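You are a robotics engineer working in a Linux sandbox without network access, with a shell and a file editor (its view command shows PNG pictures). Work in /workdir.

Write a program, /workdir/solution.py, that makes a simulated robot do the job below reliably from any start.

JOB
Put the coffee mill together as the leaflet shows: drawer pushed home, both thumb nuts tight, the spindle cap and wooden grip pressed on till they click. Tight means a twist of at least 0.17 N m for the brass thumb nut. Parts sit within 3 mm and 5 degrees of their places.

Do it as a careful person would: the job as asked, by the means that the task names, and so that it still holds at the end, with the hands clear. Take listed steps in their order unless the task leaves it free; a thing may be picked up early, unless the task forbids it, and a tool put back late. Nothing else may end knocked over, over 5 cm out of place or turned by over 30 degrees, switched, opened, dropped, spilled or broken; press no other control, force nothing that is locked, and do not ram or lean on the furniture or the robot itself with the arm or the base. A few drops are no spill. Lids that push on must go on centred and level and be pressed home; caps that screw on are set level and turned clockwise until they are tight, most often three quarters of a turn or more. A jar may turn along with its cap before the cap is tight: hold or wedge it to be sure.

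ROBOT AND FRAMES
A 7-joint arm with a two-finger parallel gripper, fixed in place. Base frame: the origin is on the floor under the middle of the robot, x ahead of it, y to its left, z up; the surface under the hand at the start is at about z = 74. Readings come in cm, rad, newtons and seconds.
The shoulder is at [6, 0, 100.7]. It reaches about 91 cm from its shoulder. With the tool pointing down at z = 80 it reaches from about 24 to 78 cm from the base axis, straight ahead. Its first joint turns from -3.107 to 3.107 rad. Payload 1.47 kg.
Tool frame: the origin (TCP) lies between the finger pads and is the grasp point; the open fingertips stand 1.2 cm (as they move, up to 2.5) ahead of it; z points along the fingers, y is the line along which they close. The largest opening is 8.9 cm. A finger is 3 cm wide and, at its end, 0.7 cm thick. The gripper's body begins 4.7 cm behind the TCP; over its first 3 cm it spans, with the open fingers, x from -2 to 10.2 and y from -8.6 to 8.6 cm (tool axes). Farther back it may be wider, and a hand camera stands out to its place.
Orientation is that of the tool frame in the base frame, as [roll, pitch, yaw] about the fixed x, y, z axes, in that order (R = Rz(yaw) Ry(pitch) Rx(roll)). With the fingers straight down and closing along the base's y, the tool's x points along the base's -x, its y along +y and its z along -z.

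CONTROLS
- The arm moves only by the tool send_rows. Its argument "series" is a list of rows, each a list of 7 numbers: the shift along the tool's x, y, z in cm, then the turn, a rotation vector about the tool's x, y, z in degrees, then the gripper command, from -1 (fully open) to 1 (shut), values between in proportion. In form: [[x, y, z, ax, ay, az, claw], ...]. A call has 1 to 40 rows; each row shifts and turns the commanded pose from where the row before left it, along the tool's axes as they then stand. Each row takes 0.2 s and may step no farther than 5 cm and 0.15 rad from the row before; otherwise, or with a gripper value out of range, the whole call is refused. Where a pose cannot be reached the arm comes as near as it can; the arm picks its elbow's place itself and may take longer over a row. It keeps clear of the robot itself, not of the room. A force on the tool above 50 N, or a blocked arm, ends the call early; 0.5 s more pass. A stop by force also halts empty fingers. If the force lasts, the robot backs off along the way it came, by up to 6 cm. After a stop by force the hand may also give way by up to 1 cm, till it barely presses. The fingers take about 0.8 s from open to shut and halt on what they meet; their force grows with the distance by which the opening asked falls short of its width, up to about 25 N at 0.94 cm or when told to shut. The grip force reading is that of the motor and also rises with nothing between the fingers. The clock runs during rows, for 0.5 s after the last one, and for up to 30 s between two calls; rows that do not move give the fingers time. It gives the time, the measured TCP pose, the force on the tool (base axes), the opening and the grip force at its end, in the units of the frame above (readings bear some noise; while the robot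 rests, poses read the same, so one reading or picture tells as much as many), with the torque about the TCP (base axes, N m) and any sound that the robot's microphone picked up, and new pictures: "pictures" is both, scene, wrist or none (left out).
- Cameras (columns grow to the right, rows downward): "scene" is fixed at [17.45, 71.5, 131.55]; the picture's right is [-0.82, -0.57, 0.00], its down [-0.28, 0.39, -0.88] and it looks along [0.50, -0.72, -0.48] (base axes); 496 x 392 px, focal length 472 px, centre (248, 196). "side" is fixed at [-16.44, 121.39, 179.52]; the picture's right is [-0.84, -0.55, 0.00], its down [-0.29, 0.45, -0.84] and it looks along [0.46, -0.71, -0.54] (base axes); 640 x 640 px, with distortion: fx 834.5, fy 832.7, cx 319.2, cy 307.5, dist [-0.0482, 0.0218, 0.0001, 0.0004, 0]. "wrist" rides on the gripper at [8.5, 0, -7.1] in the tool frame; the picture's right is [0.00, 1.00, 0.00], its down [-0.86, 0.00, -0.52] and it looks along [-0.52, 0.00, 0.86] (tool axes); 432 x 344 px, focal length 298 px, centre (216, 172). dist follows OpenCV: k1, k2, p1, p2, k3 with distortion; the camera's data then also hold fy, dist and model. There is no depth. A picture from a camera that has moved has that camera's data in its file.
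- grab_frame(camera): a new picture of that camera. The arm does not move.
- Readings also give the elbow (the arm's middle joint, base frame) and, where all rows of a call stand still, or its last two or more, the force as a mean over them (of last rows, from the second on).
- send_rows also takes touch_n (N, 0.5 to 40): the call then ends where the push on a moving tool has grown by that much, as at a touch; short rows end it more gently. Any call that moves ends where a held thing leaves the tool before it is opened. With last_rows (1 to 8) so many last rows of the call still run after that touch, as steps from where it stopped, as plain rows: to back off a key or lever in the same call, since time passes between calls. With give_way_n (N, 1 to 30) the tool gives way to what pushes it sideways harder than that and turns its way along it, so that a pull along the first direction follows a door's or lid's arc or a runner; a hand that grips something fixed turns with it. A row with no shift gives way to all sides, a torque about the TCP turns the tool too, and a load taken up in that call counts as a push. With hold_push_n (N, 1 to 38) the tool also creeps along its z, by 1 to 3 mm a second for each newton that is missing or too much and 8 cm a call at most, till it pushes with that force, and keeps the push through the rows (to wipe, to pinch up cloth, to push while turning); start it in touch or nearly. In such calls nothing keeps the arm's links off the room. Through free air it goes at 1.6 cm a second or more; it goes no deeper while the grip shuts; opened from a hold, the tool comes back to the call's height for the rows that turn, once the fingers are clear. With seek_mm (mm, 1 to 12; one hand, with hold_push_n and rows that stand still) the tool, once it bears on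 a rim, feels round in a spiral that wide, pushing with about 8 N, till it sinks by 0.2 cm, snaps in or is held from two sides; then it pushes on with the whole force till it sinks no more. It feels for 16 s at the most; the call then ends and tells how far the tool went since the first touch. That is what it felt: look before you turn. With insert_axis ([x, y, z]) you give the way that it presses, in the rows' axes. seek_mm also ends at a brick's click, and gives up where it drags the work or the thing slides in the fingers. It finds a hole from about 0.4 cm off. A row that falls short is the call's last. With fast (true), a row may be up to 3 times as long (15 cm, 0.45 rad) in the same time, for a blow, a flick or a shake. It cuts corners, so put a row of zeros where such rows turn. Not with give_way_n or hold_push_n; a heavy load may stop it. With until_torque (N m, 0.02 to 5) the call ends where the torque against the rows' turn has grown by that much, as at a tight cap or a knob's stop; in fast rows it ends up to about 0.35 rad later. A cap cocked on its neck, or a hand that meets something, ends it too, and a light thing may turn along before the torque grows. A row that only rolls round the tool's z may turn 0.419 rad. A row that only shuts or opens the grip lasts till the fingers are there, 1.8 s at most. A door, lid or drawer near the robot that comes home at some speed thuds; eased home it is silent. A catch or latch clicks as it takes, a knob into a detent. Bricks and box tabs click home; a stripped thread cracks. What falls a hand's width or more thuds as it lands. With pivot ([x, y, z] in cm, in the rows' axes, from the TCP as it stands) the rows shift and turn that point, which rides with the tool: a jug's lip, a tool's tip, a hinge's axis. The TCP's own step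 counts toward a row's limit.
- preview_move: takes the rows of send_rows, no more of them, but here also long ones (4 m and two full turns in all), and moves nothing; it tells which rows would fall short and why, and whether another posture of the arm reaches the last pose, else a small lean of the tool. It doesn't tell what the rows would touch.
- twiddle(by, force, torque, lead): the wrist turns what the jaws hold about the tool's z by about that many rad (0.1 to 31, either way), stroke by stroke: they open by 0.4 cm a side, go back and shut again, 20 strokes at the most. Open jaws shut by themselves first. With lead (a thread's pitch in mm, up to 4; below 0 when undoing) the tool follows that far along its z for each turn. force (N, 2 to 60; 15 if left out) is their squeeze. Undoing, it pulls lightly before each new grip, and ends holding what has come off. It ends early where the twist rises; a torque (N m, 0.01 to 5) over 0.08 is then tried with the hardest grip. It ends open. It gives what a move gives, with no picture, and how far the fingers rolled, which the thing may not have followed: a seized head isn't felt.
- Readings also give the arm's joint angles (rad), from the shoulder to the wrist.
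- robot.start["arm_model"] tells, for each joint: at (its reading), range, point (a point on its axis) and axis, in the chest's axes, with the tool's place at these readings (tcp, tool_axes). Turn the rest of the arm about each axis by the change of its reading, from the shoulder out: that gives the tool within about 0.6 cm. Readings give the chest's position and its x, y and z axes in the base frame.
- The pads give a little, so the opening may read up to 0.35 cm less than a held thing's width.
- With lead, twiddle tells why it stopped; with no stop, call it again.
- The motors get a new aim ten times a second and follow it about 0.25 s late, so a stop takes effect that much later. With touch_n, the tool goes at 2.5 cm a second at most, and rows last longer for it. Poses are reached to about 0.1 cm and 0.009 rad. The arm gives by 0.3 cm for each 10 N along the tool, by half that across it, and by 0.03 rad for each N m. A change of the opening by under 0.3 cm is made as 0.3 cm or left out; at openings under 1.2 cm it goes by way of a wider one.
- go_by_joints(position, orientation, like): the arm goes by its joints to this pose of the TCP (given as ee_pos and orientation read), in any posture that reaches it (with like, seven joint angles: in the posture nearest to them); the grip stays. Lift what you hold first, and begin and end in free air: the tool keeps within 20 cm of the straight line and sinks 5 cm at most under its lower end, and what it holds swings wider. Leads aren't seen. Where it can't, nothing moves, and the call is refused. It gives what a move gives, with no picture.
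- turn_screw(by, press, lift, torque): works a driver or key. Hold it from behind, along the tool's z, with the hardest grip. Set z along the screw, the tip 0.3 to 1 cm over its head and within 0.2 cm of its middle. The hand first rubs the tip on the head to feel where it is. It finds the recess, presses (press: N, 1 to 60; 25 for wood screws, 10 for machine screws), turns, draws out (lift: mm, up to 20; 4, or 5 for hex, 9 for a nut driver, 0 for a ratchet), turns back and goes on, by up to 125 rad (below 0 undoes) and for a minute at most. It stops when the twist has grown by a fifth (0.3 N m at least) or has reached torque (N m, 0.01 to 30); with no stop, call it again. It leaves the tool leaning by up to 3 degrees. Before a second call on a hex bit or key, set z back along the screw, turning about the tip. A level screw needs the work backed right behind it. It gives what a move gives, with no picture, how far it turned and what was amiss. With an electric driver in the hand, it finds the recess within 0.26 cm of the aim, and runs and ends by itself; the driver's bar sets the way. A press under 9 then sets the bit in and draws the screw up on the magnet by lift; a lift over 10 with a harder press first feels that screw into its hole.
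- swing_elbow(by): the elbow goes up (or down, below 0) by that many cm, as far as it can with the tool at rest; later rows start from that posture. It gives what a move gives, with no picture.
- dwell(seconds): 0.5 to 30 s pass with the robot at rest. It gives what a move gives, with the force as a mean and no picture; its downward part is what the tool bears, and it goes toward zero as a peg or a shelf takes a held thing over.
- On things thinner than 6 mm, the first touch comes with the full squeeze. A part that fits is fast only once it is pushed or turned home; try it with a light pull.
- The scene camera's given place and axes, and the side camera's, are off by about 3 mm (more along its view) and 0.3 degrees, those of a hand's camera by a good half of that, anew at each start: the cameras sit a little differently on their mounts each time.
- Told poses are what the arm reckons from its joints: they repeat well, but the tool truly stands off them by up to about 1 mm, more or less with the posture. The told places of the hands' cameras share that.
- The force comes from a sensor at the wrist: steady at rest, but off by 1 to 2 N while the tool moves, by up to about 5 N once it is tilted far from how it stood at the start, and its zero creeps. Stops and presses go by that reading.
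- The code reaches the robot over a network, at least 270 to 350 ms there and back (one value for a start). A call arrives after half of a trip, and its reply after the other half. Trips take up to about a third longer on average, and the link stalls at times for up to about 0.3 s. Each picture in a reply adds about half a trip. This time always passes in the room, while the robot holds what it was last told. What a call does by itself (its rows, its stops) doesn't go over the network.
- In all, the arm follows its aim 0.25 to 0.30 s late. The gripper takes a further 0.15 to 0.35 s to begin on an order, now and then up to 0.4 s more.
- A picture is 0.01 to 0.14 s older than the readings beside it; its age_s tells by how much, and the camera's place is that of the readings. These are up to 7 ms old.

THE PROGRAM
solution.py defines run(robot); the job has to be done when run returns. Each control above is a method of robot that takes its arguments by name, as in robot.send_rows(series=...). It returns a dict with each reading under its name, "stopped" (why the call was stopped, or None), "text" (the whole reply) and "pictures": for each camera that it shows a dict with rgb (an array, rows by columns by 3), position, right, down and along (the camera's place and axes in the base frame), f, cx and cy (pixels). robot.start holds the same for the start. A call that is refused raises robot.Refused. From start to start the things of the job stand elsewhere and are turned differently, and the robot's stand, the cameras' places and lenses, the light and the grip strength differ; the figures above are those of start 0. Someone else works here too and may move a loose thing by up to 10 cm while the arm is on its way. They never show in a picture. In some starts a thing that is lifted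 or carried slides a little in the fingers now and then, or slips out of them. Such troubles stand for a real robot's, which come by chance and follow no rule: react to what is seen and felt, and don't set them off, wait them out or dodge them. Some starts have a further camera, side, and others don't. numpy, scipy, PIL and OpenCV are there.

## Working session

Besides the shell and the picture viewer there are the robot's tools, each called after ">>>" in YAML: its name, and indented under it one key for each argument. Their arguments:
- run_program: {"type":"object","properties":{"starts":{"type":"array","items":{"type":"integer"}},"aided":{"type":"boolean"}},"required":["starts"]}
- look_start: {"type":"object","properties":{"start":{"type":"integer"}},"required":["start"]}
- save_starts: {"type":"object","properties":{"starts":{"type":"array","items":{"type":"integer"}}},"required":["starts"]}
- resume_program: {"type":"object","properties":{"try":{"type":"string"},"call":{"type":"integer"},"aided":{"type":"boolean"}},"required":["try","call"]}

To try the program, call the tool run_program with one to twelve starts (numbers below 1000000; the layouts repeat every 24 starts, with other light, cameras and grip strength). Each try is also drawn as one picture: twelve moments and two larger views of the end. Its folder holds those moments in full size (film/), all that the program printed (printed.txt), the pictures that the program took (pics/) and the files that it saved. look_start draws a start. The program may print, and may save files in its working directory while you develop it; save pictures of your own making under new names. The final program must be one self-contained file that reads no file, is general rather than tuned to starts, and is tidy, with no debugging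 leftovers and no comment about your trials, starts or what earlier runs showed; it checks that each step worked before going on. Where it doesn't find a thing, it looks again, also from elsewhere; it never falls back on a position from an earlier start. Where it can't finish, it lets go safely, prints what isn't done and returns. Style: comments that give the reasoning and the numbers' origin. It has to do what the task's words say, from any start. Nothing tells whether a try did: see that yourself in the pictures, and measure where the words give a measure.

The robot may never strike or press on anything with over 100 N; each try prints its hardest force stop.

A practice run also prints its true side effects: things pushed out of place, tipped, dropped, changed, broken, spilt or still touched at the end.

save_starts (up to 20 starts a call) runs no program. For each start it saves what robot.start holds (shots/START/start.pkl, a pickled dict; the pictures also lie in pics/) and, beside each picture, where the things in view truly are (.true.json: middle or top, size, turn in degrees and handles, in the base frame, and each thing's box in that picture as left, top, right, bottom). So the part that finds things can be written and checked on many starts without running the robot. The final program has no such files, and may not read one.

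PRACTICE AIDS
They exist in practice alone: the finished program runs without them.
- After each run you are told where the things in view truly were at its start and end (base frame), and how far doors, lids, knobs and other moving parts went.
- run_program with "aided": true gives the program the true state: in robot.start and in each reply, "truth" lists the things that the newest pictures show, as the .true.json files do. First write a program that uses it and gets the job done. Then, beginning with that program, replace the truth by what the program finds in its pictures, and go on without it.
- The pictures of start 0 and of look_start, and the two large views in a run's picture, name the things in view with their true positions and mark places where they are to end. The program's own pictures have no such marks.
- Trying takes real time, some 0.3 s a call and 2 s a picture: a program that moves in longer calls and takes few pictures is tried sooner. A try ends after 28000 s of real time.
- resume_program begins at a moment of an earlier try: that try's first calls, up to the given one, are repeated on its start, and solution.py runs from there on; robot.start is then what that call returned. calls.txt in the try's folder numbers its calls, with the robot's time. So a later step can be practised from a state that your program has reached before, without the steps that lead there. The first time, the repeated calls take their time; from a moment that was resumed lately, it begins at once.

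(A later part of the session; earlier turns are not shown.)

>>> run_program:
  starts: [288,289,290,291,292,293,294,295,296,297,298,299]

```text
start 288: the program ran to its end; ended at 1869 s after 954 calls; force stops 0; side effects: none; picture: runs/050_start288/film.png
truly, at the start (base frame, cm): coffee mill middle [70.3, -8.8, 81.9], turned -91.0 degrees; ring burr middle [75.4, 10.9, 76.1], turned 180.0 degrees; mill spindle middle [74.5, 5.5, 81.4], turned -90.0 degrees; coil spring middle [70.1, 3.9, 75.8], turned 165.0 degrees; spring collar middle [68.0, 9.5, 75.8], turned -90.0 degrees; bean hopper middle [80.6, 31.7, 76.5], turned -128.0 degrees; brass pillar middle [69.6, 33.1, 76.3], turned 31.0 degrees; hopper lid middle [80.1, -31.2, 75.9], turned -90.0 degrees; brass pillar middle [68.5, 24.8, 77.1], turned -10.0 degrees; hopper lid middle [69.4, -27.5, 75.9], turned 105.0 degrees; iron bridge middle [56.0, 16.0, 76.0], turned -90.0 degrees; bearing bush middle [58.4, 31.3, 74.7], turned 79.0 degrees; setting wheel middle [61.5, 8.0, 75.8], turned -90.0 degrees; fibre washer middle [57.0, -29.0, 75.7], turned -90.0 degrees; crank handle middle [63.5, -31.0, 76.4], turned -90.0 degrees; mill drawer middle [73.2, -55.0, 76.9], turned 104.0 degrees
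truly, at the end (base frame, cm): coffee mill middle [55.7, -11.0, 81.9], turned -91.0 degrees; ring burr middle [56.0, -11.0, 83.1], turned -148.0 degrees; mill spindle middle [55.9, -11.1, 86.7], turned -92.0 degrees; spring collar middle [55.9, -11.1, 86.8], turned -122.0 degrees; bean hopper middle [56.0, -10.9, 85.5], turned -115.0 degrees; brass pillar middle [55.7, -17.9, 85.3], turned -32.0 degrees; hopper lid middle [52.7, -10.9, 88.4], turned 89.0 degrees; brass pillar middle [56.1, -4.2, 85.3], turned -71.0 degrees; hopper lid middle [59.3, -10.9, 88.4], turned -91.0 degrees; iron bridge middle [56.0, -11.0, 88.1], turned 89.0 degrees; bearing bush middle [55.9, -11.1, 88.5], turned -18.0 degrees; setting wheel middle [56.0, -11.1, 89.7], turned -95.0 degrees; fibre washer middle [56.0, -11.1, 90.3], turned -69.0 degrees; crank handle middle [55.8, -15.3, 91.9], turned -92.0 degrees; mill drawer middle [53.6, -10.9, 77.6], turned -91.0 degrees; brass thumb nut middle [55.8, -17.8, 89.2], turned -19.0 degrees
Trying again: the drawer slipped out of the fingers
The mill is put together.

start 289: the program ran to its end; ended at 2020 s after 1106 calls; force stops 0; side effects: none; picture: runs/050_start289/film.png
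truly, at the start (base frame, cm): coffee mill middle [67.5, -3.1, 81.9], turned 87.0 degrees; ring burr middle [71.9, 21.6, 76.1], turned 140.0 degrees; mill spindle middle [69.5, 15.5, 81.4], turned -90.0 degrees; coil spring middle [70.6, 9.8, 75.0], turned 24.0 degrees; spring collar middle [63.0, 19.5, 75.8], turned -90.0 degrees; bean hopper middle [71.5, 41.1, 76.6], turned -82.0 degrees; brass pillar middle [70.0, 28.4, 77.1], turned 61.0 degrees; hopper lid middle [75.1, -21.2, 75.9], turned -90.0 degrees; brass pillar middle [62.5, 8.8, 76.3], turned -126.0 degrees; hopper lid middle [67.3, -21.2, 75.9], turned -90.0 degrees; iron bridge middle [51.0, 26.0, 76.0], turned -90.0 degrees; bearing bush middle [59.8, 44.0, 74.7], turned 110.0 degrees; setting wheel middle [56.5, 18.0, 75.8], turned -90.0 degrees; fibre washer middle [52.0, -19.0, 75.7], turned -90.0 degrees; crank handle middle [58.5, -21.0, 76.4], turned -90.0 degrees; mill drawer middle [68.7, -42.9, 77.0], turned -2.0 degrees
truly, at the end (base frame, cm): coffee mill middle [55.9, -1.1, 81.9], turned -89.0 degrees; ring burr middle [56.0, -1.1, 83.1], turned 86.0 degrees; mill spindle middle [56.1, -1.2, 86.7], turned -90.0 degrees; coil spring middle [56.2, -1.2, 85.4], turned 94.0 degrees; spring collar middle [56.1, -1.1, 86.8], turned -126.0 degrees; bean hopper middle [56.0, -1.2, 85.5], turned -100.0 degrees; brass pillar middle [55.9, 5.8, 85.3], turned 65.0 degrees; hopper lid middle [52.9, -1.2, 88.4], turned 91.0 degrees; brass pillar middle [56.2, -7.9, 85.3], turned 128.0 degrees; hopper lid middle [59.5, -1.1, 88.4], turned -89.0 degrees; iron bridge middle [56.1, -1.1, 88.1], turned 91.0 degrees; bearing bush middle [56.1, -1.1, 88.5], turned 105.0 degrees; setting wheel middle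 [56.1, -1.2, 89.7], turned -114.0 degrees; fibre washer middle [56.1, -1.2, 90.3], turned -81.0 degrees; crank handle middle [56.1, -5.3, 91.9], turned -90.0 degrees; mill drawer middle [53.7, -1.2, 77.6], turned -89.0 degrees
Trying again: the cap is no longer where it was seen
The mill is put together.

start 290: the program ran to its end; ended at 1744 s after 953 calls; force stops 0; side effects: none; picture: runs/050_start290/film.png
truly, at the start (base frame, cm): coffee mill middle [70.5, -8.4, 81.9], turned -90.0 degrees; ring burr middle [77.0, 19.3, 76.1], turned -95.0 degrees; mill spindle middle [74.5, 10.5, 81.4], turned -90.0 degrees; coil spring middle [67.7, 23.1, 75.8], turned 31.0 degrees; spring collar middle [68.0, 14.5, 75.8], turned -90.0 degrees; bean hopper middle [82.0, 31.4, 76.9], turned -6.0 degrees; brass pillar middle [69.9, 41.5, 76.3], turned -94.0 degrees; hopper lid middle [80.1, -26.2, 75.9], turned -90.0 degrees; brass pillar middle [66.9, 8.9, 77.1], turned 108.0 degrees; hopper lid middle [72.3, -26.2, 75.9], turned -90.0 degrees; iron bridge middle [56.0, 21.0, 76.0], turned -90.0 degrees; bearing bush middle [59.8, 32.2, 75.5], turned 39.0 degrees; setting wheel middle [61.5, 13.0, 75.8], turned -90.0 degrees; fibre washer middle [57.0, -24.0, 75.7], turned -90.0 degrees; crank handle middle [63.5, -26.0, 76.4], turned -90.0 degrees; mill drawer middle [69.8, -43.3, 77.2], turned 98.0 degrees
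truly, at the end (base frame, cm): coffee mill middle [55.6, -5.9, 81.9], turned -89.0 degrees; ring burr middle [55.9, -5.9, 83.1], turned 121.0 degrees; mill spindle middle [55.9, -5.8, 86.7], turned -90.0 degrees; coil spring middle [55.9, -5.8, 85.4], turned -51.0 degrees; spring collar middle [55.9, -5.9, 86.8], turned -89.0 degrees; bean hopper middle [55.9, -5.9, 85.5], turned 140.0 degrees; brass pillar middle [56.0, -12.7, 85.3], turned -130.0 degrees; hopper lid middle [52.5, -5.9, 88.4], turned 90.0 degrees; brass pillar middle [55.7, 0.9, 85.3], turned 131.0 degrees; hopper lid middle [59.2, -5.9, 88.4], turned -90.0 degrees; iron bridge middle [55.8, -5.8, 88.1], turned 90.0 degrees; bearing bush middle [55.9, -5.8, 88.5], turned -80.0 degrees; setting wheel middle [55.9, -5.8, 89.7], turned -104.0 degrees; fibre washer middle [55.9, -5.8, 90.3], turned -59.0 degrees; crank handle middle [55.9, -9.9, 91.9], turned -90.0 degrees; mill drawer middle [53.5, -5.8, 77.6], turned -89.0 degrees
Trying again: the hopper slipped out of the fingers
The mill is put together.

start 291: the program ran to its end; ended at 1974 s after 1052 calls; force stops 0; side effects: none; picture: runs/050_start291/film.png
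truly, at the start (base frame, cm): coffee mill middle [68.3, -5.3, 81.9], turned 90.0 degrees; ring burr middle [61.7, 40.9, 75.3], turned 7.0 degrees; mill spindle middle [69.5, 10.5, 81.4], turned -90.0 degrees; coil spring middle [65.7, 33.5, 75.8], turned 147.0 degrees; spring collar middle [63.0, 14.5, 75.8], turned -90.0 degrees; bean hopper middle [76.3, 31.8, 76.9], turned 92.0 degrees; brass pillar middle [70.8, 16.9, 77.1], turned 96.0 degrees; hopper lid middle [75.1, -26.2, 75.9], turned -90.0 degrees; brass pillar middle [77.1, 16.9, 77.1], turned 162.0 degrees; hopper lid middle [65.0, -22.0, 75.9], turned -93.0 degrees; iron bridge middle [51.0, 21.0, 76.0], turned -90.0 degrees; bearing bush middle [55.2, 39.8, 74.7], turned -72.0 degrees; setting wheel middle [56.5, 13.0, 75.8], turned -90.0 degrees; fibre washer middle [52.0, -24.0, 75.7], turned -90.0 degrees; crank handle middle [58.5, -26.0, 76.4], turned -90.0 degrees; mill drawer middle [58.1, -48.5, 77.0], turned -82.0 degrees
truly, at the end (base frame, cm): coffee mill middle [55.6, -6.4, 81.9], turned -90.0 degrees; ring burr middle [55.8, -6.3, 83.1], turned -63.0 degrees; mill spindle middle [55.7, -6.4, 86.7], turned -91.0 degrees; coil spring middle [55.8, -6.5, 85.4], turned 57.0 degrees; spring collar middle [55.8, -6.4, 86.8], turned -84.0 degrees; bean hopper middle [55.7, -6.4, 85.5], turned 5.0 degrees; brass pillar middle [55.7, 0.4, 85.3], turned 108.0 degrees; hopper lid middle [52.4, -6.5, 88.4], turned 90.0 degrees; brass pillar middle [55.7, -13.2, 85.3], turned -110.0 degrees; hopper lid middle [59.0, -6.3, 88.4], turned -90.0 degrees; iron bridge middle [55.7, -6.3, 88.1], turned 90.0 degrees; bearing bush middle [55.7, -6.4, 88.5], turned -126.0 degrees; setting wheel middle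 [55.7, -6.4, 89.7], turned -110.0 degrees; fibre washer middle [55.7, -6.4, 90.3], turned -92.0 degrees; crank handle middle [55.7, -10.6, 91.9], turned -91.0 degrees; mill drawer middle [53.4, -6.4, 77.6], turned -90.0 degrees
Trying again: the drawer slipped out of the fingers
The mill is put together.

start 292: the program ran to its end; ended at 1842 s after 941 calls; force stops 0; side effects: none; picture: runs/050_start292/film.png
truly, at the start (base frame, cm): coffee mill middle [59.0, -15.0, 81.9], turned 173.0 degrees; ring burr middle [81.5, 22.1, 75.3], turned 179.0 degrees; mill spindle middle [69.5, 0.5, 81.4], turned -90.0 degrees; coil spring middle [74.6, -0.6, 75.8], turned 63.0 degrees; spring collar middle [63.0, 4.5, 75.8], turned -90.0 degrees; bean hopper middle [70.8, 15.5, 76.9], turned -72.0 degrees; brass pillar middle [61.5, 1.0, 77.1], turned -67.0 degrees; hopper lid middle [75.1, -36.2, 75.9], turned -90.0 degrees; brass pillar middle [62.0, 28.0, 74.8], turned -180.0 degrees; hopper lid middle [67.3, -36.2, 75.9], turned -90.0 degrees; iron bridge middle [51.0, 11.0, 76.0], turned -90.0 degrees; bearing bush middle [56.6, 15.4, 75.5], turned 129.0 degrees; setting wheel middle [56.5, 3.0, 75.8], turned -90.0 degrees; fibre washer middle [52.0, -34.0, 75.7], turned -90.0 degrees; crank handle middle [58.5, -36.0, 76.4], turned -90.0 degrees; mill drawer middle [64.0, -54.3, 77.2], turned 115.0 degrees
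truly, at the end (base frame, cm): coffee mill middle [55.7, -16.2, 81.9], turned -96.0 degrees; ring burr middle [55.9, -16.1, 83.1], turned 166.0 degrees; mill spindle middle [55.9, -16.1, 86.7], turned -97.0 degrees; coil spring middle [55.9, -16.1, 85.4], turned 154.0 degrees; spring collar middle [55.9, -16.1, 86.8], turned -125.0 degrees; bean hopper middle [55.9, -16.0, 85.5], turned -136.0 degrees; brass pillar middle [56.7, -9.4, 85.3], turned -84.0 degrees; hopper lid middle [52.6, -15.7, 88.4], turned 84.0 degrees; brass pillar middle [55.2, -22.9, 85.3], turned 148.0 degrees; hopper lid middle [59.2, -16.3, 88.4], turned -96.0 degrees; iron bridge middle [55.9, -16.1, 88.1], turned 84.0 degrees; bearing bush middle [55.9, -16.1, 88.5], turned 13.0 degrees; setting wheel middle [55.9, -16.1, 89.7], turned -125.0 degrees; fibre washer middle [55.9, -16.1, 90.3], turned -85.0 degrees; crank handle middle [55.4, -20.2, 91.9], turned -97.0 degrees; mill drawer middle [53.6, -16.0, 77.6], turned -96.0 degrees
The mill is put together.

start 293: the program ran to its end; ended at 1937 s after 1008 calls; force stops 0; side effects: none; picture: runs/050_start293/film.png
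truly, at the start (base frame, cm): coffee mill middle [65.1, -1.0, 81.9], turned -161.0 degrees; ring burr middle [63.6, 38.8, 76.1], turned -41.0 degrees; mill spindle middle [69.5, 15.5, 81.4], turned -90.0 degrees; coil spring middle [67.4, 21.4, 75.8], turned -163.0 degrees; spring collar middle [63.0, 19.5, 75.8], turned -90.0 degrees; bean hopper middle [78.0, 33.0, 76.9], turned -135.0 degrees; brass pillar middle [66.7, 44.4, 76.3], turned -177.0 degrees; hopper lid middle [75.1, -21.2, 75.9], turned -90.0 degrees; brass pillar middle [65.1, 10.1, 74.8], turned -2.0 degrees; hopper lid middle [67.3, -21.2, 75.9], turned -90.0 degrees; iron bridge middle [51.0, 26.0, 76.0], turned -90.0 degrees; bearing bush middle [54.3, 45.7, 74.7], turned -12.0 degrees; setting wheel middle [56.5, 18.0, 75.8], turned -90.0 degrees; fibre washer middle [52.0, -19.0, 75.7], turned -90.0 degrees; crank handle middle [58.5, -21.0, 76.4], turned -90.0 degrees; mill drawer middle [64.1, -40.6, 77.2], turned 28.0 degrees
truly, at the end (base frame, cm): coffee mill middle [55.8, -0.9, 81.9], turned -92.0 degrees; ring burr middle [56.0, -0.9, 83.1], turned -71.0 degrees; mill spindle middle [56.0, -0.9, 86.7], turned -93.0 degrees; coil spring middle [56.1, -0.8, 85.4], turned 127.0 degrees; spring collar middle [56.0, -0.9, 86.8], turned -103.0 degrees; bean hopper middle [56.0, -0.8, 85.5], turned -137.0 degrees; brass pillar middle [55.8, -7.7, 85.3], turned 8.0 degrees; hopper lid middle [52.6, -0.7, 88.4], turned 87.0 degrees; brass pillar middle [56.3, 5.9, 85.3], turned -28.0 degrees; hopper lid middle [59.2, -0.9, 88.4], turned -93.0 degrees; iron bridge middle [55.9, -0.9, 88.1], turned -92.0 degrees; bearing bush middle [56.0, -0.9, 88.5], turned -58.0 degrees; setting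 wheel middle [56.0, -0.9, 89.7], turned -120.0 degrees; fibre washer middle [56.0, -0.9, 90.3], turned -41.0 degrees; crank handle middle [55.8, -5.1, 91.9], turned -93.0 degrees; mill drawer middle [53.7, -0.8, 77.6], turned -92.0 degrees
The mill is put together.

start 294: the program ran to its end; ended at 690 s after 316 calls; force stops 0; side effects: none; picture: runs/050_start294/film.png
truly, at the start (base frame, cm): coffee mill middle [64.6, -16.3, 81.9], turned -31.0 degrees; ring burr middle [75.0, 6.5, 76.1], turned -90.0 degrees; mill spindle middle [69.5, 0.5, 81.4], turned -90.0 degrees; coil spring middle [68.3, 8.8, 75.8], turned 2.0 degrees; spring collar middle [63.0, 4.5, 75.8], turned -90.0 degrees; bean hopper middle [81.5, 19.1, 76.5], turned -85.0 degrees; brass pillar middle [66.6, 29.7, 76.3], turned 27.0 degrees; hopper lid middle [75.1, -36.2, 75.9], turned -90.0 degrees; brass pillar middle [62.9, 30.8, 76.3], turned -173.0 degrees; hopper lid middle [67.3, -36.2, 75.9], turned -90.0 degrees; iron bridge middle [51.0, 11.0, 76.0], turned -90.0 degrees; bearing bush middle [57.6, 8.0, 75.5], turned -104.0 degrees; setting wheel middle [56.5, 3.0, 75.8], turned -90.0 degrees; fibre washer middle [52.0, -34.0, 75.7], turned -90.0 degrees; crank handle middle [58.5, -36.0, 76.4], turned -90.0 degrees; mill drawer middle [68.2, -59.9, 77.0], turned 130.0 degrees
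truly, at the end (base frame, cm): coffee mill middle [55.7, -16.4, 81.9], turned -85.0 degrees; ring burr middle [75.0, 6.5, 76.1], turned -90.0 degrees; mill spindle middle [69.5, 0.5, 81.4], turned -90.0 degrees; coil spring middle [68.3, 8.8, 75.8], turned 2.0 degrees; spring collar middle [63.0, 4.5, 75.8], turned -90.0 degrees; bean hopper middle [81.5, 19.1, 76.5], turned -85.0 degrees; brass pillar middle [66.6, 29.7, 76.3], turned 27.0 degrees; hopper lid middle [75.1, -36.2, 75.9], turned -90.0 degrees; brass pillar middle [62.9, 30.8, 76.3], turned -173.0 degrees; hopper lid middle [67.3, -36.2, 75.9], turned -90.0 degrees; iron bridge middle [51.0, 11.0, 76.0], turned -90.0 degrees; bearing bush middle [57.6, 8.0, 75.5], turned -104.0 degrees; setting wheel middle [56.5, 3.0, 75.8], turned -90.0 degrees; fibre washer middle [52.0, -34.0, 75.7], turned -90.0 degrees; crank handle middle [58.5, -36.0, 76.4], turned -90.0 degrees; mill drawer middle [69.0, -69.7, 76.4], turned 131.0 degrees
Trying again: the fingers can't get at the drawer
Trying again: the fingers can't get at the drawer
Trying again: the fingers can't get at the drawer
Trying again: the fingers can't get at the drawer
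Trying again: the fingers can't get at the drawer
Trying again: the fingers can't get at the drawer
Trying again: the fingers can't get at the drawer
Trying again: the fingers can't get at the drawer
Trying again: the fingers can't get at the drawer
Trying again: the fingers can't get at the drawer
Trying again: the fingers can't get at the drawer
Trying again: the fingers can't get at the drawer
Trying again: the fingers can't get at the drawer
Trying again: the fingers can't get at the drawer
Trying again: the fingers can't get at the drawer
Trying again: the fingers can't get at the drawer
Trying again: the fingers can't get at the drawer
Trying again: the fingers can't get at the drawer
Trying again: the fingers can't get at the drawer
Trying again: the fingers can't get at the drawer
Stopped: the drawer did not get into its place.  Not done: drawer, burr, spindle, spring, collar, pillar, pillar, hopper, bridge, bush, nut, nut, lid, lid, wheel, washer, crank, cap, grip

start 295: the program ran to its end; ended at 2078 s after 1071 calls; force stops 0; side effects: none; picture: runs/050_start295/film.png
truly, at the start (base frame, cm): coffee mill middle [70.8, -9.5, 81.9], turned -177.0 degrees; ring burr middle [62.2, 22.0, 76.1], turned 15.0 degrees; mill spindle middle [69.5, 5.5, 81.4], turned -90.0 degrees; coil spring middle [61.9, 36.4, 75.0], turned -152.0 degrees; spring collar middle [63.0, 9.5, 75.8], turned -90.0 degrees; bean hopper middle [72.3, 22.8, 76.9], turned -90.0 degrees; brass pillar middle [69.4, 1.3, 76.3], turned -19.0 degrees; hopper lid middle [75.1, -31.2, 75.9], turned -90.0 degrees; brass pillar middle [81.6, 22.3, 76.3], turned -170.0 degrees; hopper lid middle [67.3, -31.2, 75.9], turned -90.0 degrees; iron bridge middle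 [51.0, 16.0, 76.0], turned -90.0 degrees; bearing bush middle [55.2, 34.7, 74.7], turned 19.0 degrees; setting wheel middle [56.5, 8.0, 75.8], turned -90.0 degrees; fibre washer middle [52.0, -29.0, 75.7], turned -90.0 degrees; crank handle middle [59.0, -28.2, 76.4], turned -94.0 degrees; mill drawer middle [70.2, -51.2, 77.2], turned -77.0 degrees
truly, at the end (base frame, cm): coffee mill middle [56.1, -11.1, 81.9], turned -89.0 degrees; ring burr middle [56.3, -11.1, 83.1], turned -14.0 degrees; mill spindle middle [56.2, -11.1, 86.7], turned -90.0 degrees; coil spring middle [56.4, -11.0, 85.4], turned 97.0 degrees; spring collar middle [56.3, -11.2, 86.8], turned -79.0 degrees; bean hopper middle [56.3, -11.0, 85.5], turned -124.0 degrees; brass pillar middle [56.1, -4.3, 85.3], turned -50.0 degrees; hopper lid middle [52.9, -11.1, 88.4], turned 90.0 degrees; brass pillar middle [56.3, -17.8, 85.3], turned 151.0 degrees; hopper lid middle [59.5, -11.0, 88.4], turned -89.0 degrees; iron bridge middle [56.2, -11.1, 88.1], turned 91.0 degrees; bearing bush middle [56.2, -11.1, 88.5], turned -27.0 degrees; setting wheel middle [56.2, -11.1, 89.7], turned -102.0 degrees; fibre washer middle [56.2, -11.1, 90.3], turned -27.0 degrees; crank handle middle [56.2, -15.3, 91.9], turned -90.0 degrees; mill drawer middle [53.9, -11.2, 77.6], turned -89.0 degrees
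Trying again: the drawer slipped out of the fingers
Trying again: the washer slipped out of the fingers
Trying again: the cap slipped out of the fingers
The mill is put together.

start 296: the program ran to its end; ended at 1901 s after 995 calls; force stops 0; side effects: none; picture: runs/050_start296/film.png
truly, at the start (base frame, cm): coffee mill middle [70.3, -16.9, 81.9], turned -90.0 degrees; ring burr middle [73.7, 5.9, 76.1], turned -63.0 degrees; mill spindle middle [69.5, 0.5, 81.4], turned -90.0 degrees; coil spring middle [64.8, 24.3, 75.8], turned -118.0 degrees; spring collar middle [63.0, 4.5, 75.8], turned -90.0 degrees; bean hopper middle [76.7, 26.8, 76.5], turned 17.0 degrees; brass pillar middle [68.1, 4.9, 77.1], turned 3.0 degrees; hopper lid middle [74.8, -36.7, 75.9], turned -90.0 degrees; brass pillar middle [65.6, -3.4, 76.3], turned 36.0 degrees; hopper lid middle [67.0, -36.7, 75.9], turned -90.0 degrees; iron bridge middle [51.0, 11.0, 76.0], turned -90.0 degrees; bearing bush middle [48.5, 23.6, 75.5], turned -99.0 degrees; setting wheel middle [56.5, 3.0, 75.8], turned -90.0 degrees; fibre washer middle [51.7, -34.6, 75.7], turned -90.0 degrees; crank handle middle [57.5, -34.2, 76.4], turned -81.0 degrees; mill drawer middle [64.9, -55.3, 77.2], turned 11.0 degrees
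truly, at the end (base frame, cm): coffee mill middle [55.6, -16.2, 81.9], turned -90.0 degrees; ring burr middle [55.9, -16.2, 83.1], turned -95.0 degrees; mill spindle middle [55.8, -16.1, 86.7], turned -90.0 degrees; coil spring middle [55.8, -16.1, 85.4], turned 169.0 degrees; spring collar middle [55.9, -16.2, 86.8], turned -143.0 degrees; bean hopper middle [55.9, -16.2, 85.5], turned -10.0 degrees; brass pillar middle [55.8, -23.0, 85.3], turned -33.0 degrees; hopper lid middle [52.4, -16.3, 88.4], turned 90.0 degrees; brass pillar middle [55.8, -9.4, 85.3], turned 3.0 degrees; hopper lid middle [59.0, -16.1, 88.4], turned -90.0 degrees; iron bridge middle [55.7, -16.2, 88.1], turned 90.0 degrees; bearing bush middle [55.8, -16.2, 88.5], turned -136.0 degrees; setting wheel middle [55.8, -16.2, 89.7], turned -115.0 degrees; fibre washer middle [55.9, -16.1, 90.3], turned -80.0 degrees; crank handle middle [55.8, -20.2, 91.9], turned -90.0 degrees; mill drawer middle [53.5, -16.2, 77.6], turned -90.0 degrees
Trying again: the grip slipped out of the fingers
The mill is put together.

start 297: the program ran to its end; ended at 1896 s after 1002 calls; force stops 0; side effects: none; picture: runs/050_start297/film.png
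truly, at the start (base frame, cm): coffee mill middle [63.6, -12.4, 81.9], turned 170.0 degrees; ring burr middle [75.7, 2.7, 76.1], turned 25.0 degrees; mill spindle middle [69.5, 5.5, 81.4], turned -90.0 degrees; coil spring middle [63.1, 33.3, 75.0], turned 159.0 degrees; spring collar middle [63.0, 9.5, 75.8], turned -90.0 degrees; bean hopper middle [72.3, 31.1, 76.6], turned 102.0 degrees; brass pillar middle [61.0, 28.4, 77.1], turned -2.0 degrees; hopper lid middle [74.9, -32.3, 75.9], turned -90.0 degrees; brass pillar middle [67.4, 14.2, 77.1], turned -49.0 degrees; hopper lid middle [67.1, -32.3, 75.9], turned -90.0 degrees; iron bridge middle [51.0, 16.0, 76.0], turned -90.0 degrees; bearing bush middle [58.8, 13.3, 75.5], turned -19.0 degrees; setting wheel middle [56.5, 8.0, 75.8], turned -90.0 degrees; fibre washer middle [51.8, -30.2, 75.7], turned -90.0 degrees; crank handle middle [58.3, -32.2, 76.4], turned -90.0 degrees; mill drawer middle [70.3, -46.3, 77.2], turned -90.0 degrees
truly, at the end (base frame, cm): coffee mill middle [55.8, -11.7, 81.9], turned -95.0 degrees; ring burr middle [56.0, -11.7, 83.1], turned -31.0 degrees; mill spindle middle [56.0, -11.7, 86.7], turned -96.0 degrees; coil spring middle [56.1, -11.7, 85.4], turned 72.0 degrees; spring collar middle [56.1, -11.7, 86.8], turned -102.0 degrees; bean hopper middle [56.1, -11.6, 85.5], turned 67.0 degrees; brass pillar middle [55.4, -18.5, 85.3], turned -23.0 degrees; hopper lid middle [52.7, -11.3, 88.4], turned 84.0 degrees; brass pillar middle [56.7, -4.9, 85.3], turned -101.0 degrees; hopper lid middle [59.3, -11.8, 88.4], turned -95.0 degrees; iron bridge middle [56.0, -11.6, 88.1], turned 84.0 degrees; bearing bush middle [56.0, -11.7, 88.5], turned -11.0 degrees; setting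 wheel middle [56.0, -11.7, 89.7], turned -118.0 degrees; fibre washer middle [56.1, -11.7, 90.3], turned -45.0 degrees; crank handle middle [55.6, -15.8, 91.9], turned -95.0 degrees; mill drawer middle [53.7, -11.4, 77.6], turned -95.0 degrees
Trying again: the drawer is no longer where it was seen
Trying again: the pillar slipped out of the fingers
The mill is put together.

start 298: the program ran to its end; ended at 1756 s after 930 calls; force stops 0; side effects: none; picture: runs/050_start298/film.png
truly, at the start (base frame, cm): coffee mill middle [67.5, -6.0, 81.9], turned -90.0 degrees; ring burr middle [75.2, 9.0, 76.1], turned -9.0 degrees; mill spindle middle [69.5, 10.5, 81.4], turned -90.0 degrees; coil spring middle [68.6, 5.2, 75.0], turned 14.0 degrees; spring collar middle [63.0, 14.5, 75.8], turned -90.0 degrees; bean hopper middle [80.5, 21.0, 76.6], turned -149.0 degrees; brass pillar middle [74.1, 38.8, 76.3], turned 139.0 degrees; hopper lid middle [74.7, -26.4, 75.9], turned -89.0 degrees; brass pillar middle [69.5, 16.6, 77.1], turned -133.0 degrees; hopper lid middle [65.6, -22.6, 75.9], turned -118.0 degrees; iron bridge middle [51.0, 21.0, 76.0], turned -90.0 degrees; bearing bush middle [57.0, 20.0, 75.5], turned -90.0 degrees; setting wheel middle [56.5, 13.0, 75.8], turned -90.0 degrees; fibre washer middle [51.5, -24.6, 75.7], turned -89.0 degrees; crank handle middle [58.0, -26.5, 76.4], turned -89.0 degrees; mill drawer middle [69.3, -49.3, 77.0], turned 42.0 degrees
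truly, at the end (base frame, cm): coffee mill middle [55.7, -6.2, 81.9], turned -90.0 degrees; ring burr middle [55.9, -6.3, 83.1], turned -75.0 degrees; mill spindle middle [55.9, -6.2, 86.7], turned -90.0 degrees; spring collar middle [55.9, -6.3, 86.8], turned 180.0 degrees; bean hopper middle [55.9, -6.3, 85.5], turned 73.0 degrees; brass pillar middle [56.0, -13.1, 85.3], turned 101.0 degrees; hopper lid middle [52.5, -6.4, 88.4], turned 90.0 degrees; brass pillar middle [55.9, 0.5, 85.3], turned -119.0 degrees; hopper lid middle [59.1, -6.3, 88.4], turned -90.0 degrees; iron bridge middle [55.8, -6.3, 88.1], turned 90.0 degrees; bearing bush middle [55.9, -6.2, 88.5], turned -103.0 degrees; setting wheel middle [55.9, -6.2, 89.7], turned -108.0 degrees; fibre washer middle [55.9, -6.2, 90.3], turned -73.0 degrees; crank handle middle [56.0, -10.4, 91.9], turned -90.0 degrees; mill drawer middle [53.6, -6.2, 77.6], turned -90.0 degrees; brass thumb nut middle [55.9, -13.0, 89.2], turned 6.0 degrees
The mill is put together.

start 299: the program ran to its end; ended at 1945 s after 1059 calls; force stops 0; side effects: none; picture: runs/050_start299/film.png
truly, at the start (base frame, cm): coffee mill middle [72.9, -3.9, 81.9], turned 5.0 degrees; ring burr middle [75.7, 9.2, 76.1], turned 96.0 degrees; mill spindle middle [69.5, 10.5, 81.4], turned -90.0 degrees; coil spring middle [62.8, 38.7, 75.0], turned -161.0 degrees; spring collar middle [63.0, 14.5, 75.8], turned -90.0 degrees; bean hopper middle [78.3, 27.8, 76.9], turned 89.0 degrees; brass pillar middle [76.3, 16.9, 77.1], turned 161.0 degrees; hopper lid middle [75.1, -26.2, 75.9], turned -90.0 degrees; brass pillar middle [71.5, 15.5, 77.1], turned 82.0 degrees; hopper lid middle [65.6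, -26.0, 75.9], turned -74.0 degrees; iron bridge middle [51.0, 21.0, 76.0], turned -90.0 degrees; bearing bush middle [47.2, 32.2, 75.0], turned -68.0 degrees; setting wheel middle [56.5, 13.0, 75.8], turned -90.0 degrees; fibre washer middle [52.0, -24.0, 75.7], turned -90.0 degrees; crank handle middle [58.5, -26.0, 76.4], turned -90.0 degrees; mill drawer middle [63.2, -38.7, 77.2], turned -89.0 degrees
truly, at the end (base frame, cm): coffee mill middle [55.8, -6.3, 81.9], turned -89.0 degrees; ring burr middle [56.0, -6.2, 83.1], turned 29.0 degrees; mill spindle middle [56.0, -6.3, 86.7], turned -150.0 degrees; coil spring middle [56.0, -6.3, 85.4], turned 50.0 degrees; spring collar middle [56.0, -6.3, 86.8], turned -148.0 degrees; bean hopper middle [56.0, -6.2, 85.5], turned 67.0 degrees; brass pillar middle [56.1, -13.0, 85.3], turned -124.0 degrees; hopper lid middle [52.7, -6.2, 88.4], turned 91.0 degrees; brass pillar middle [55.9, 0.6, 85.3], turned 40.0 degrees; hopper lid middle [59.3, -6.1, 88.4], turned -89.0 degrees; iron bridge middle [56.0, -6.3, 88.1], turned 91.0 degrees; bearing bush middle [56.0, -6.3, 88.5], turned -72.0 degrees; setting wheel middle [56.0, -6.4, 89.7], turned -130.0 degrees; fibre washer middle [55.9, -6.4, 90.3], turned -79.0 degrees; crank handle middle [56.0, -10.5, 91.9], turned -89.0 degrees; mill drawer middle [53.6, -6.2, 77.6], turned -89.0 degrees
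Trying again: the bush has slid too far in the fingers
Trying again: the fingers closed to 0.0 cm on the lid, not to 1.4
The mill is put together.
```

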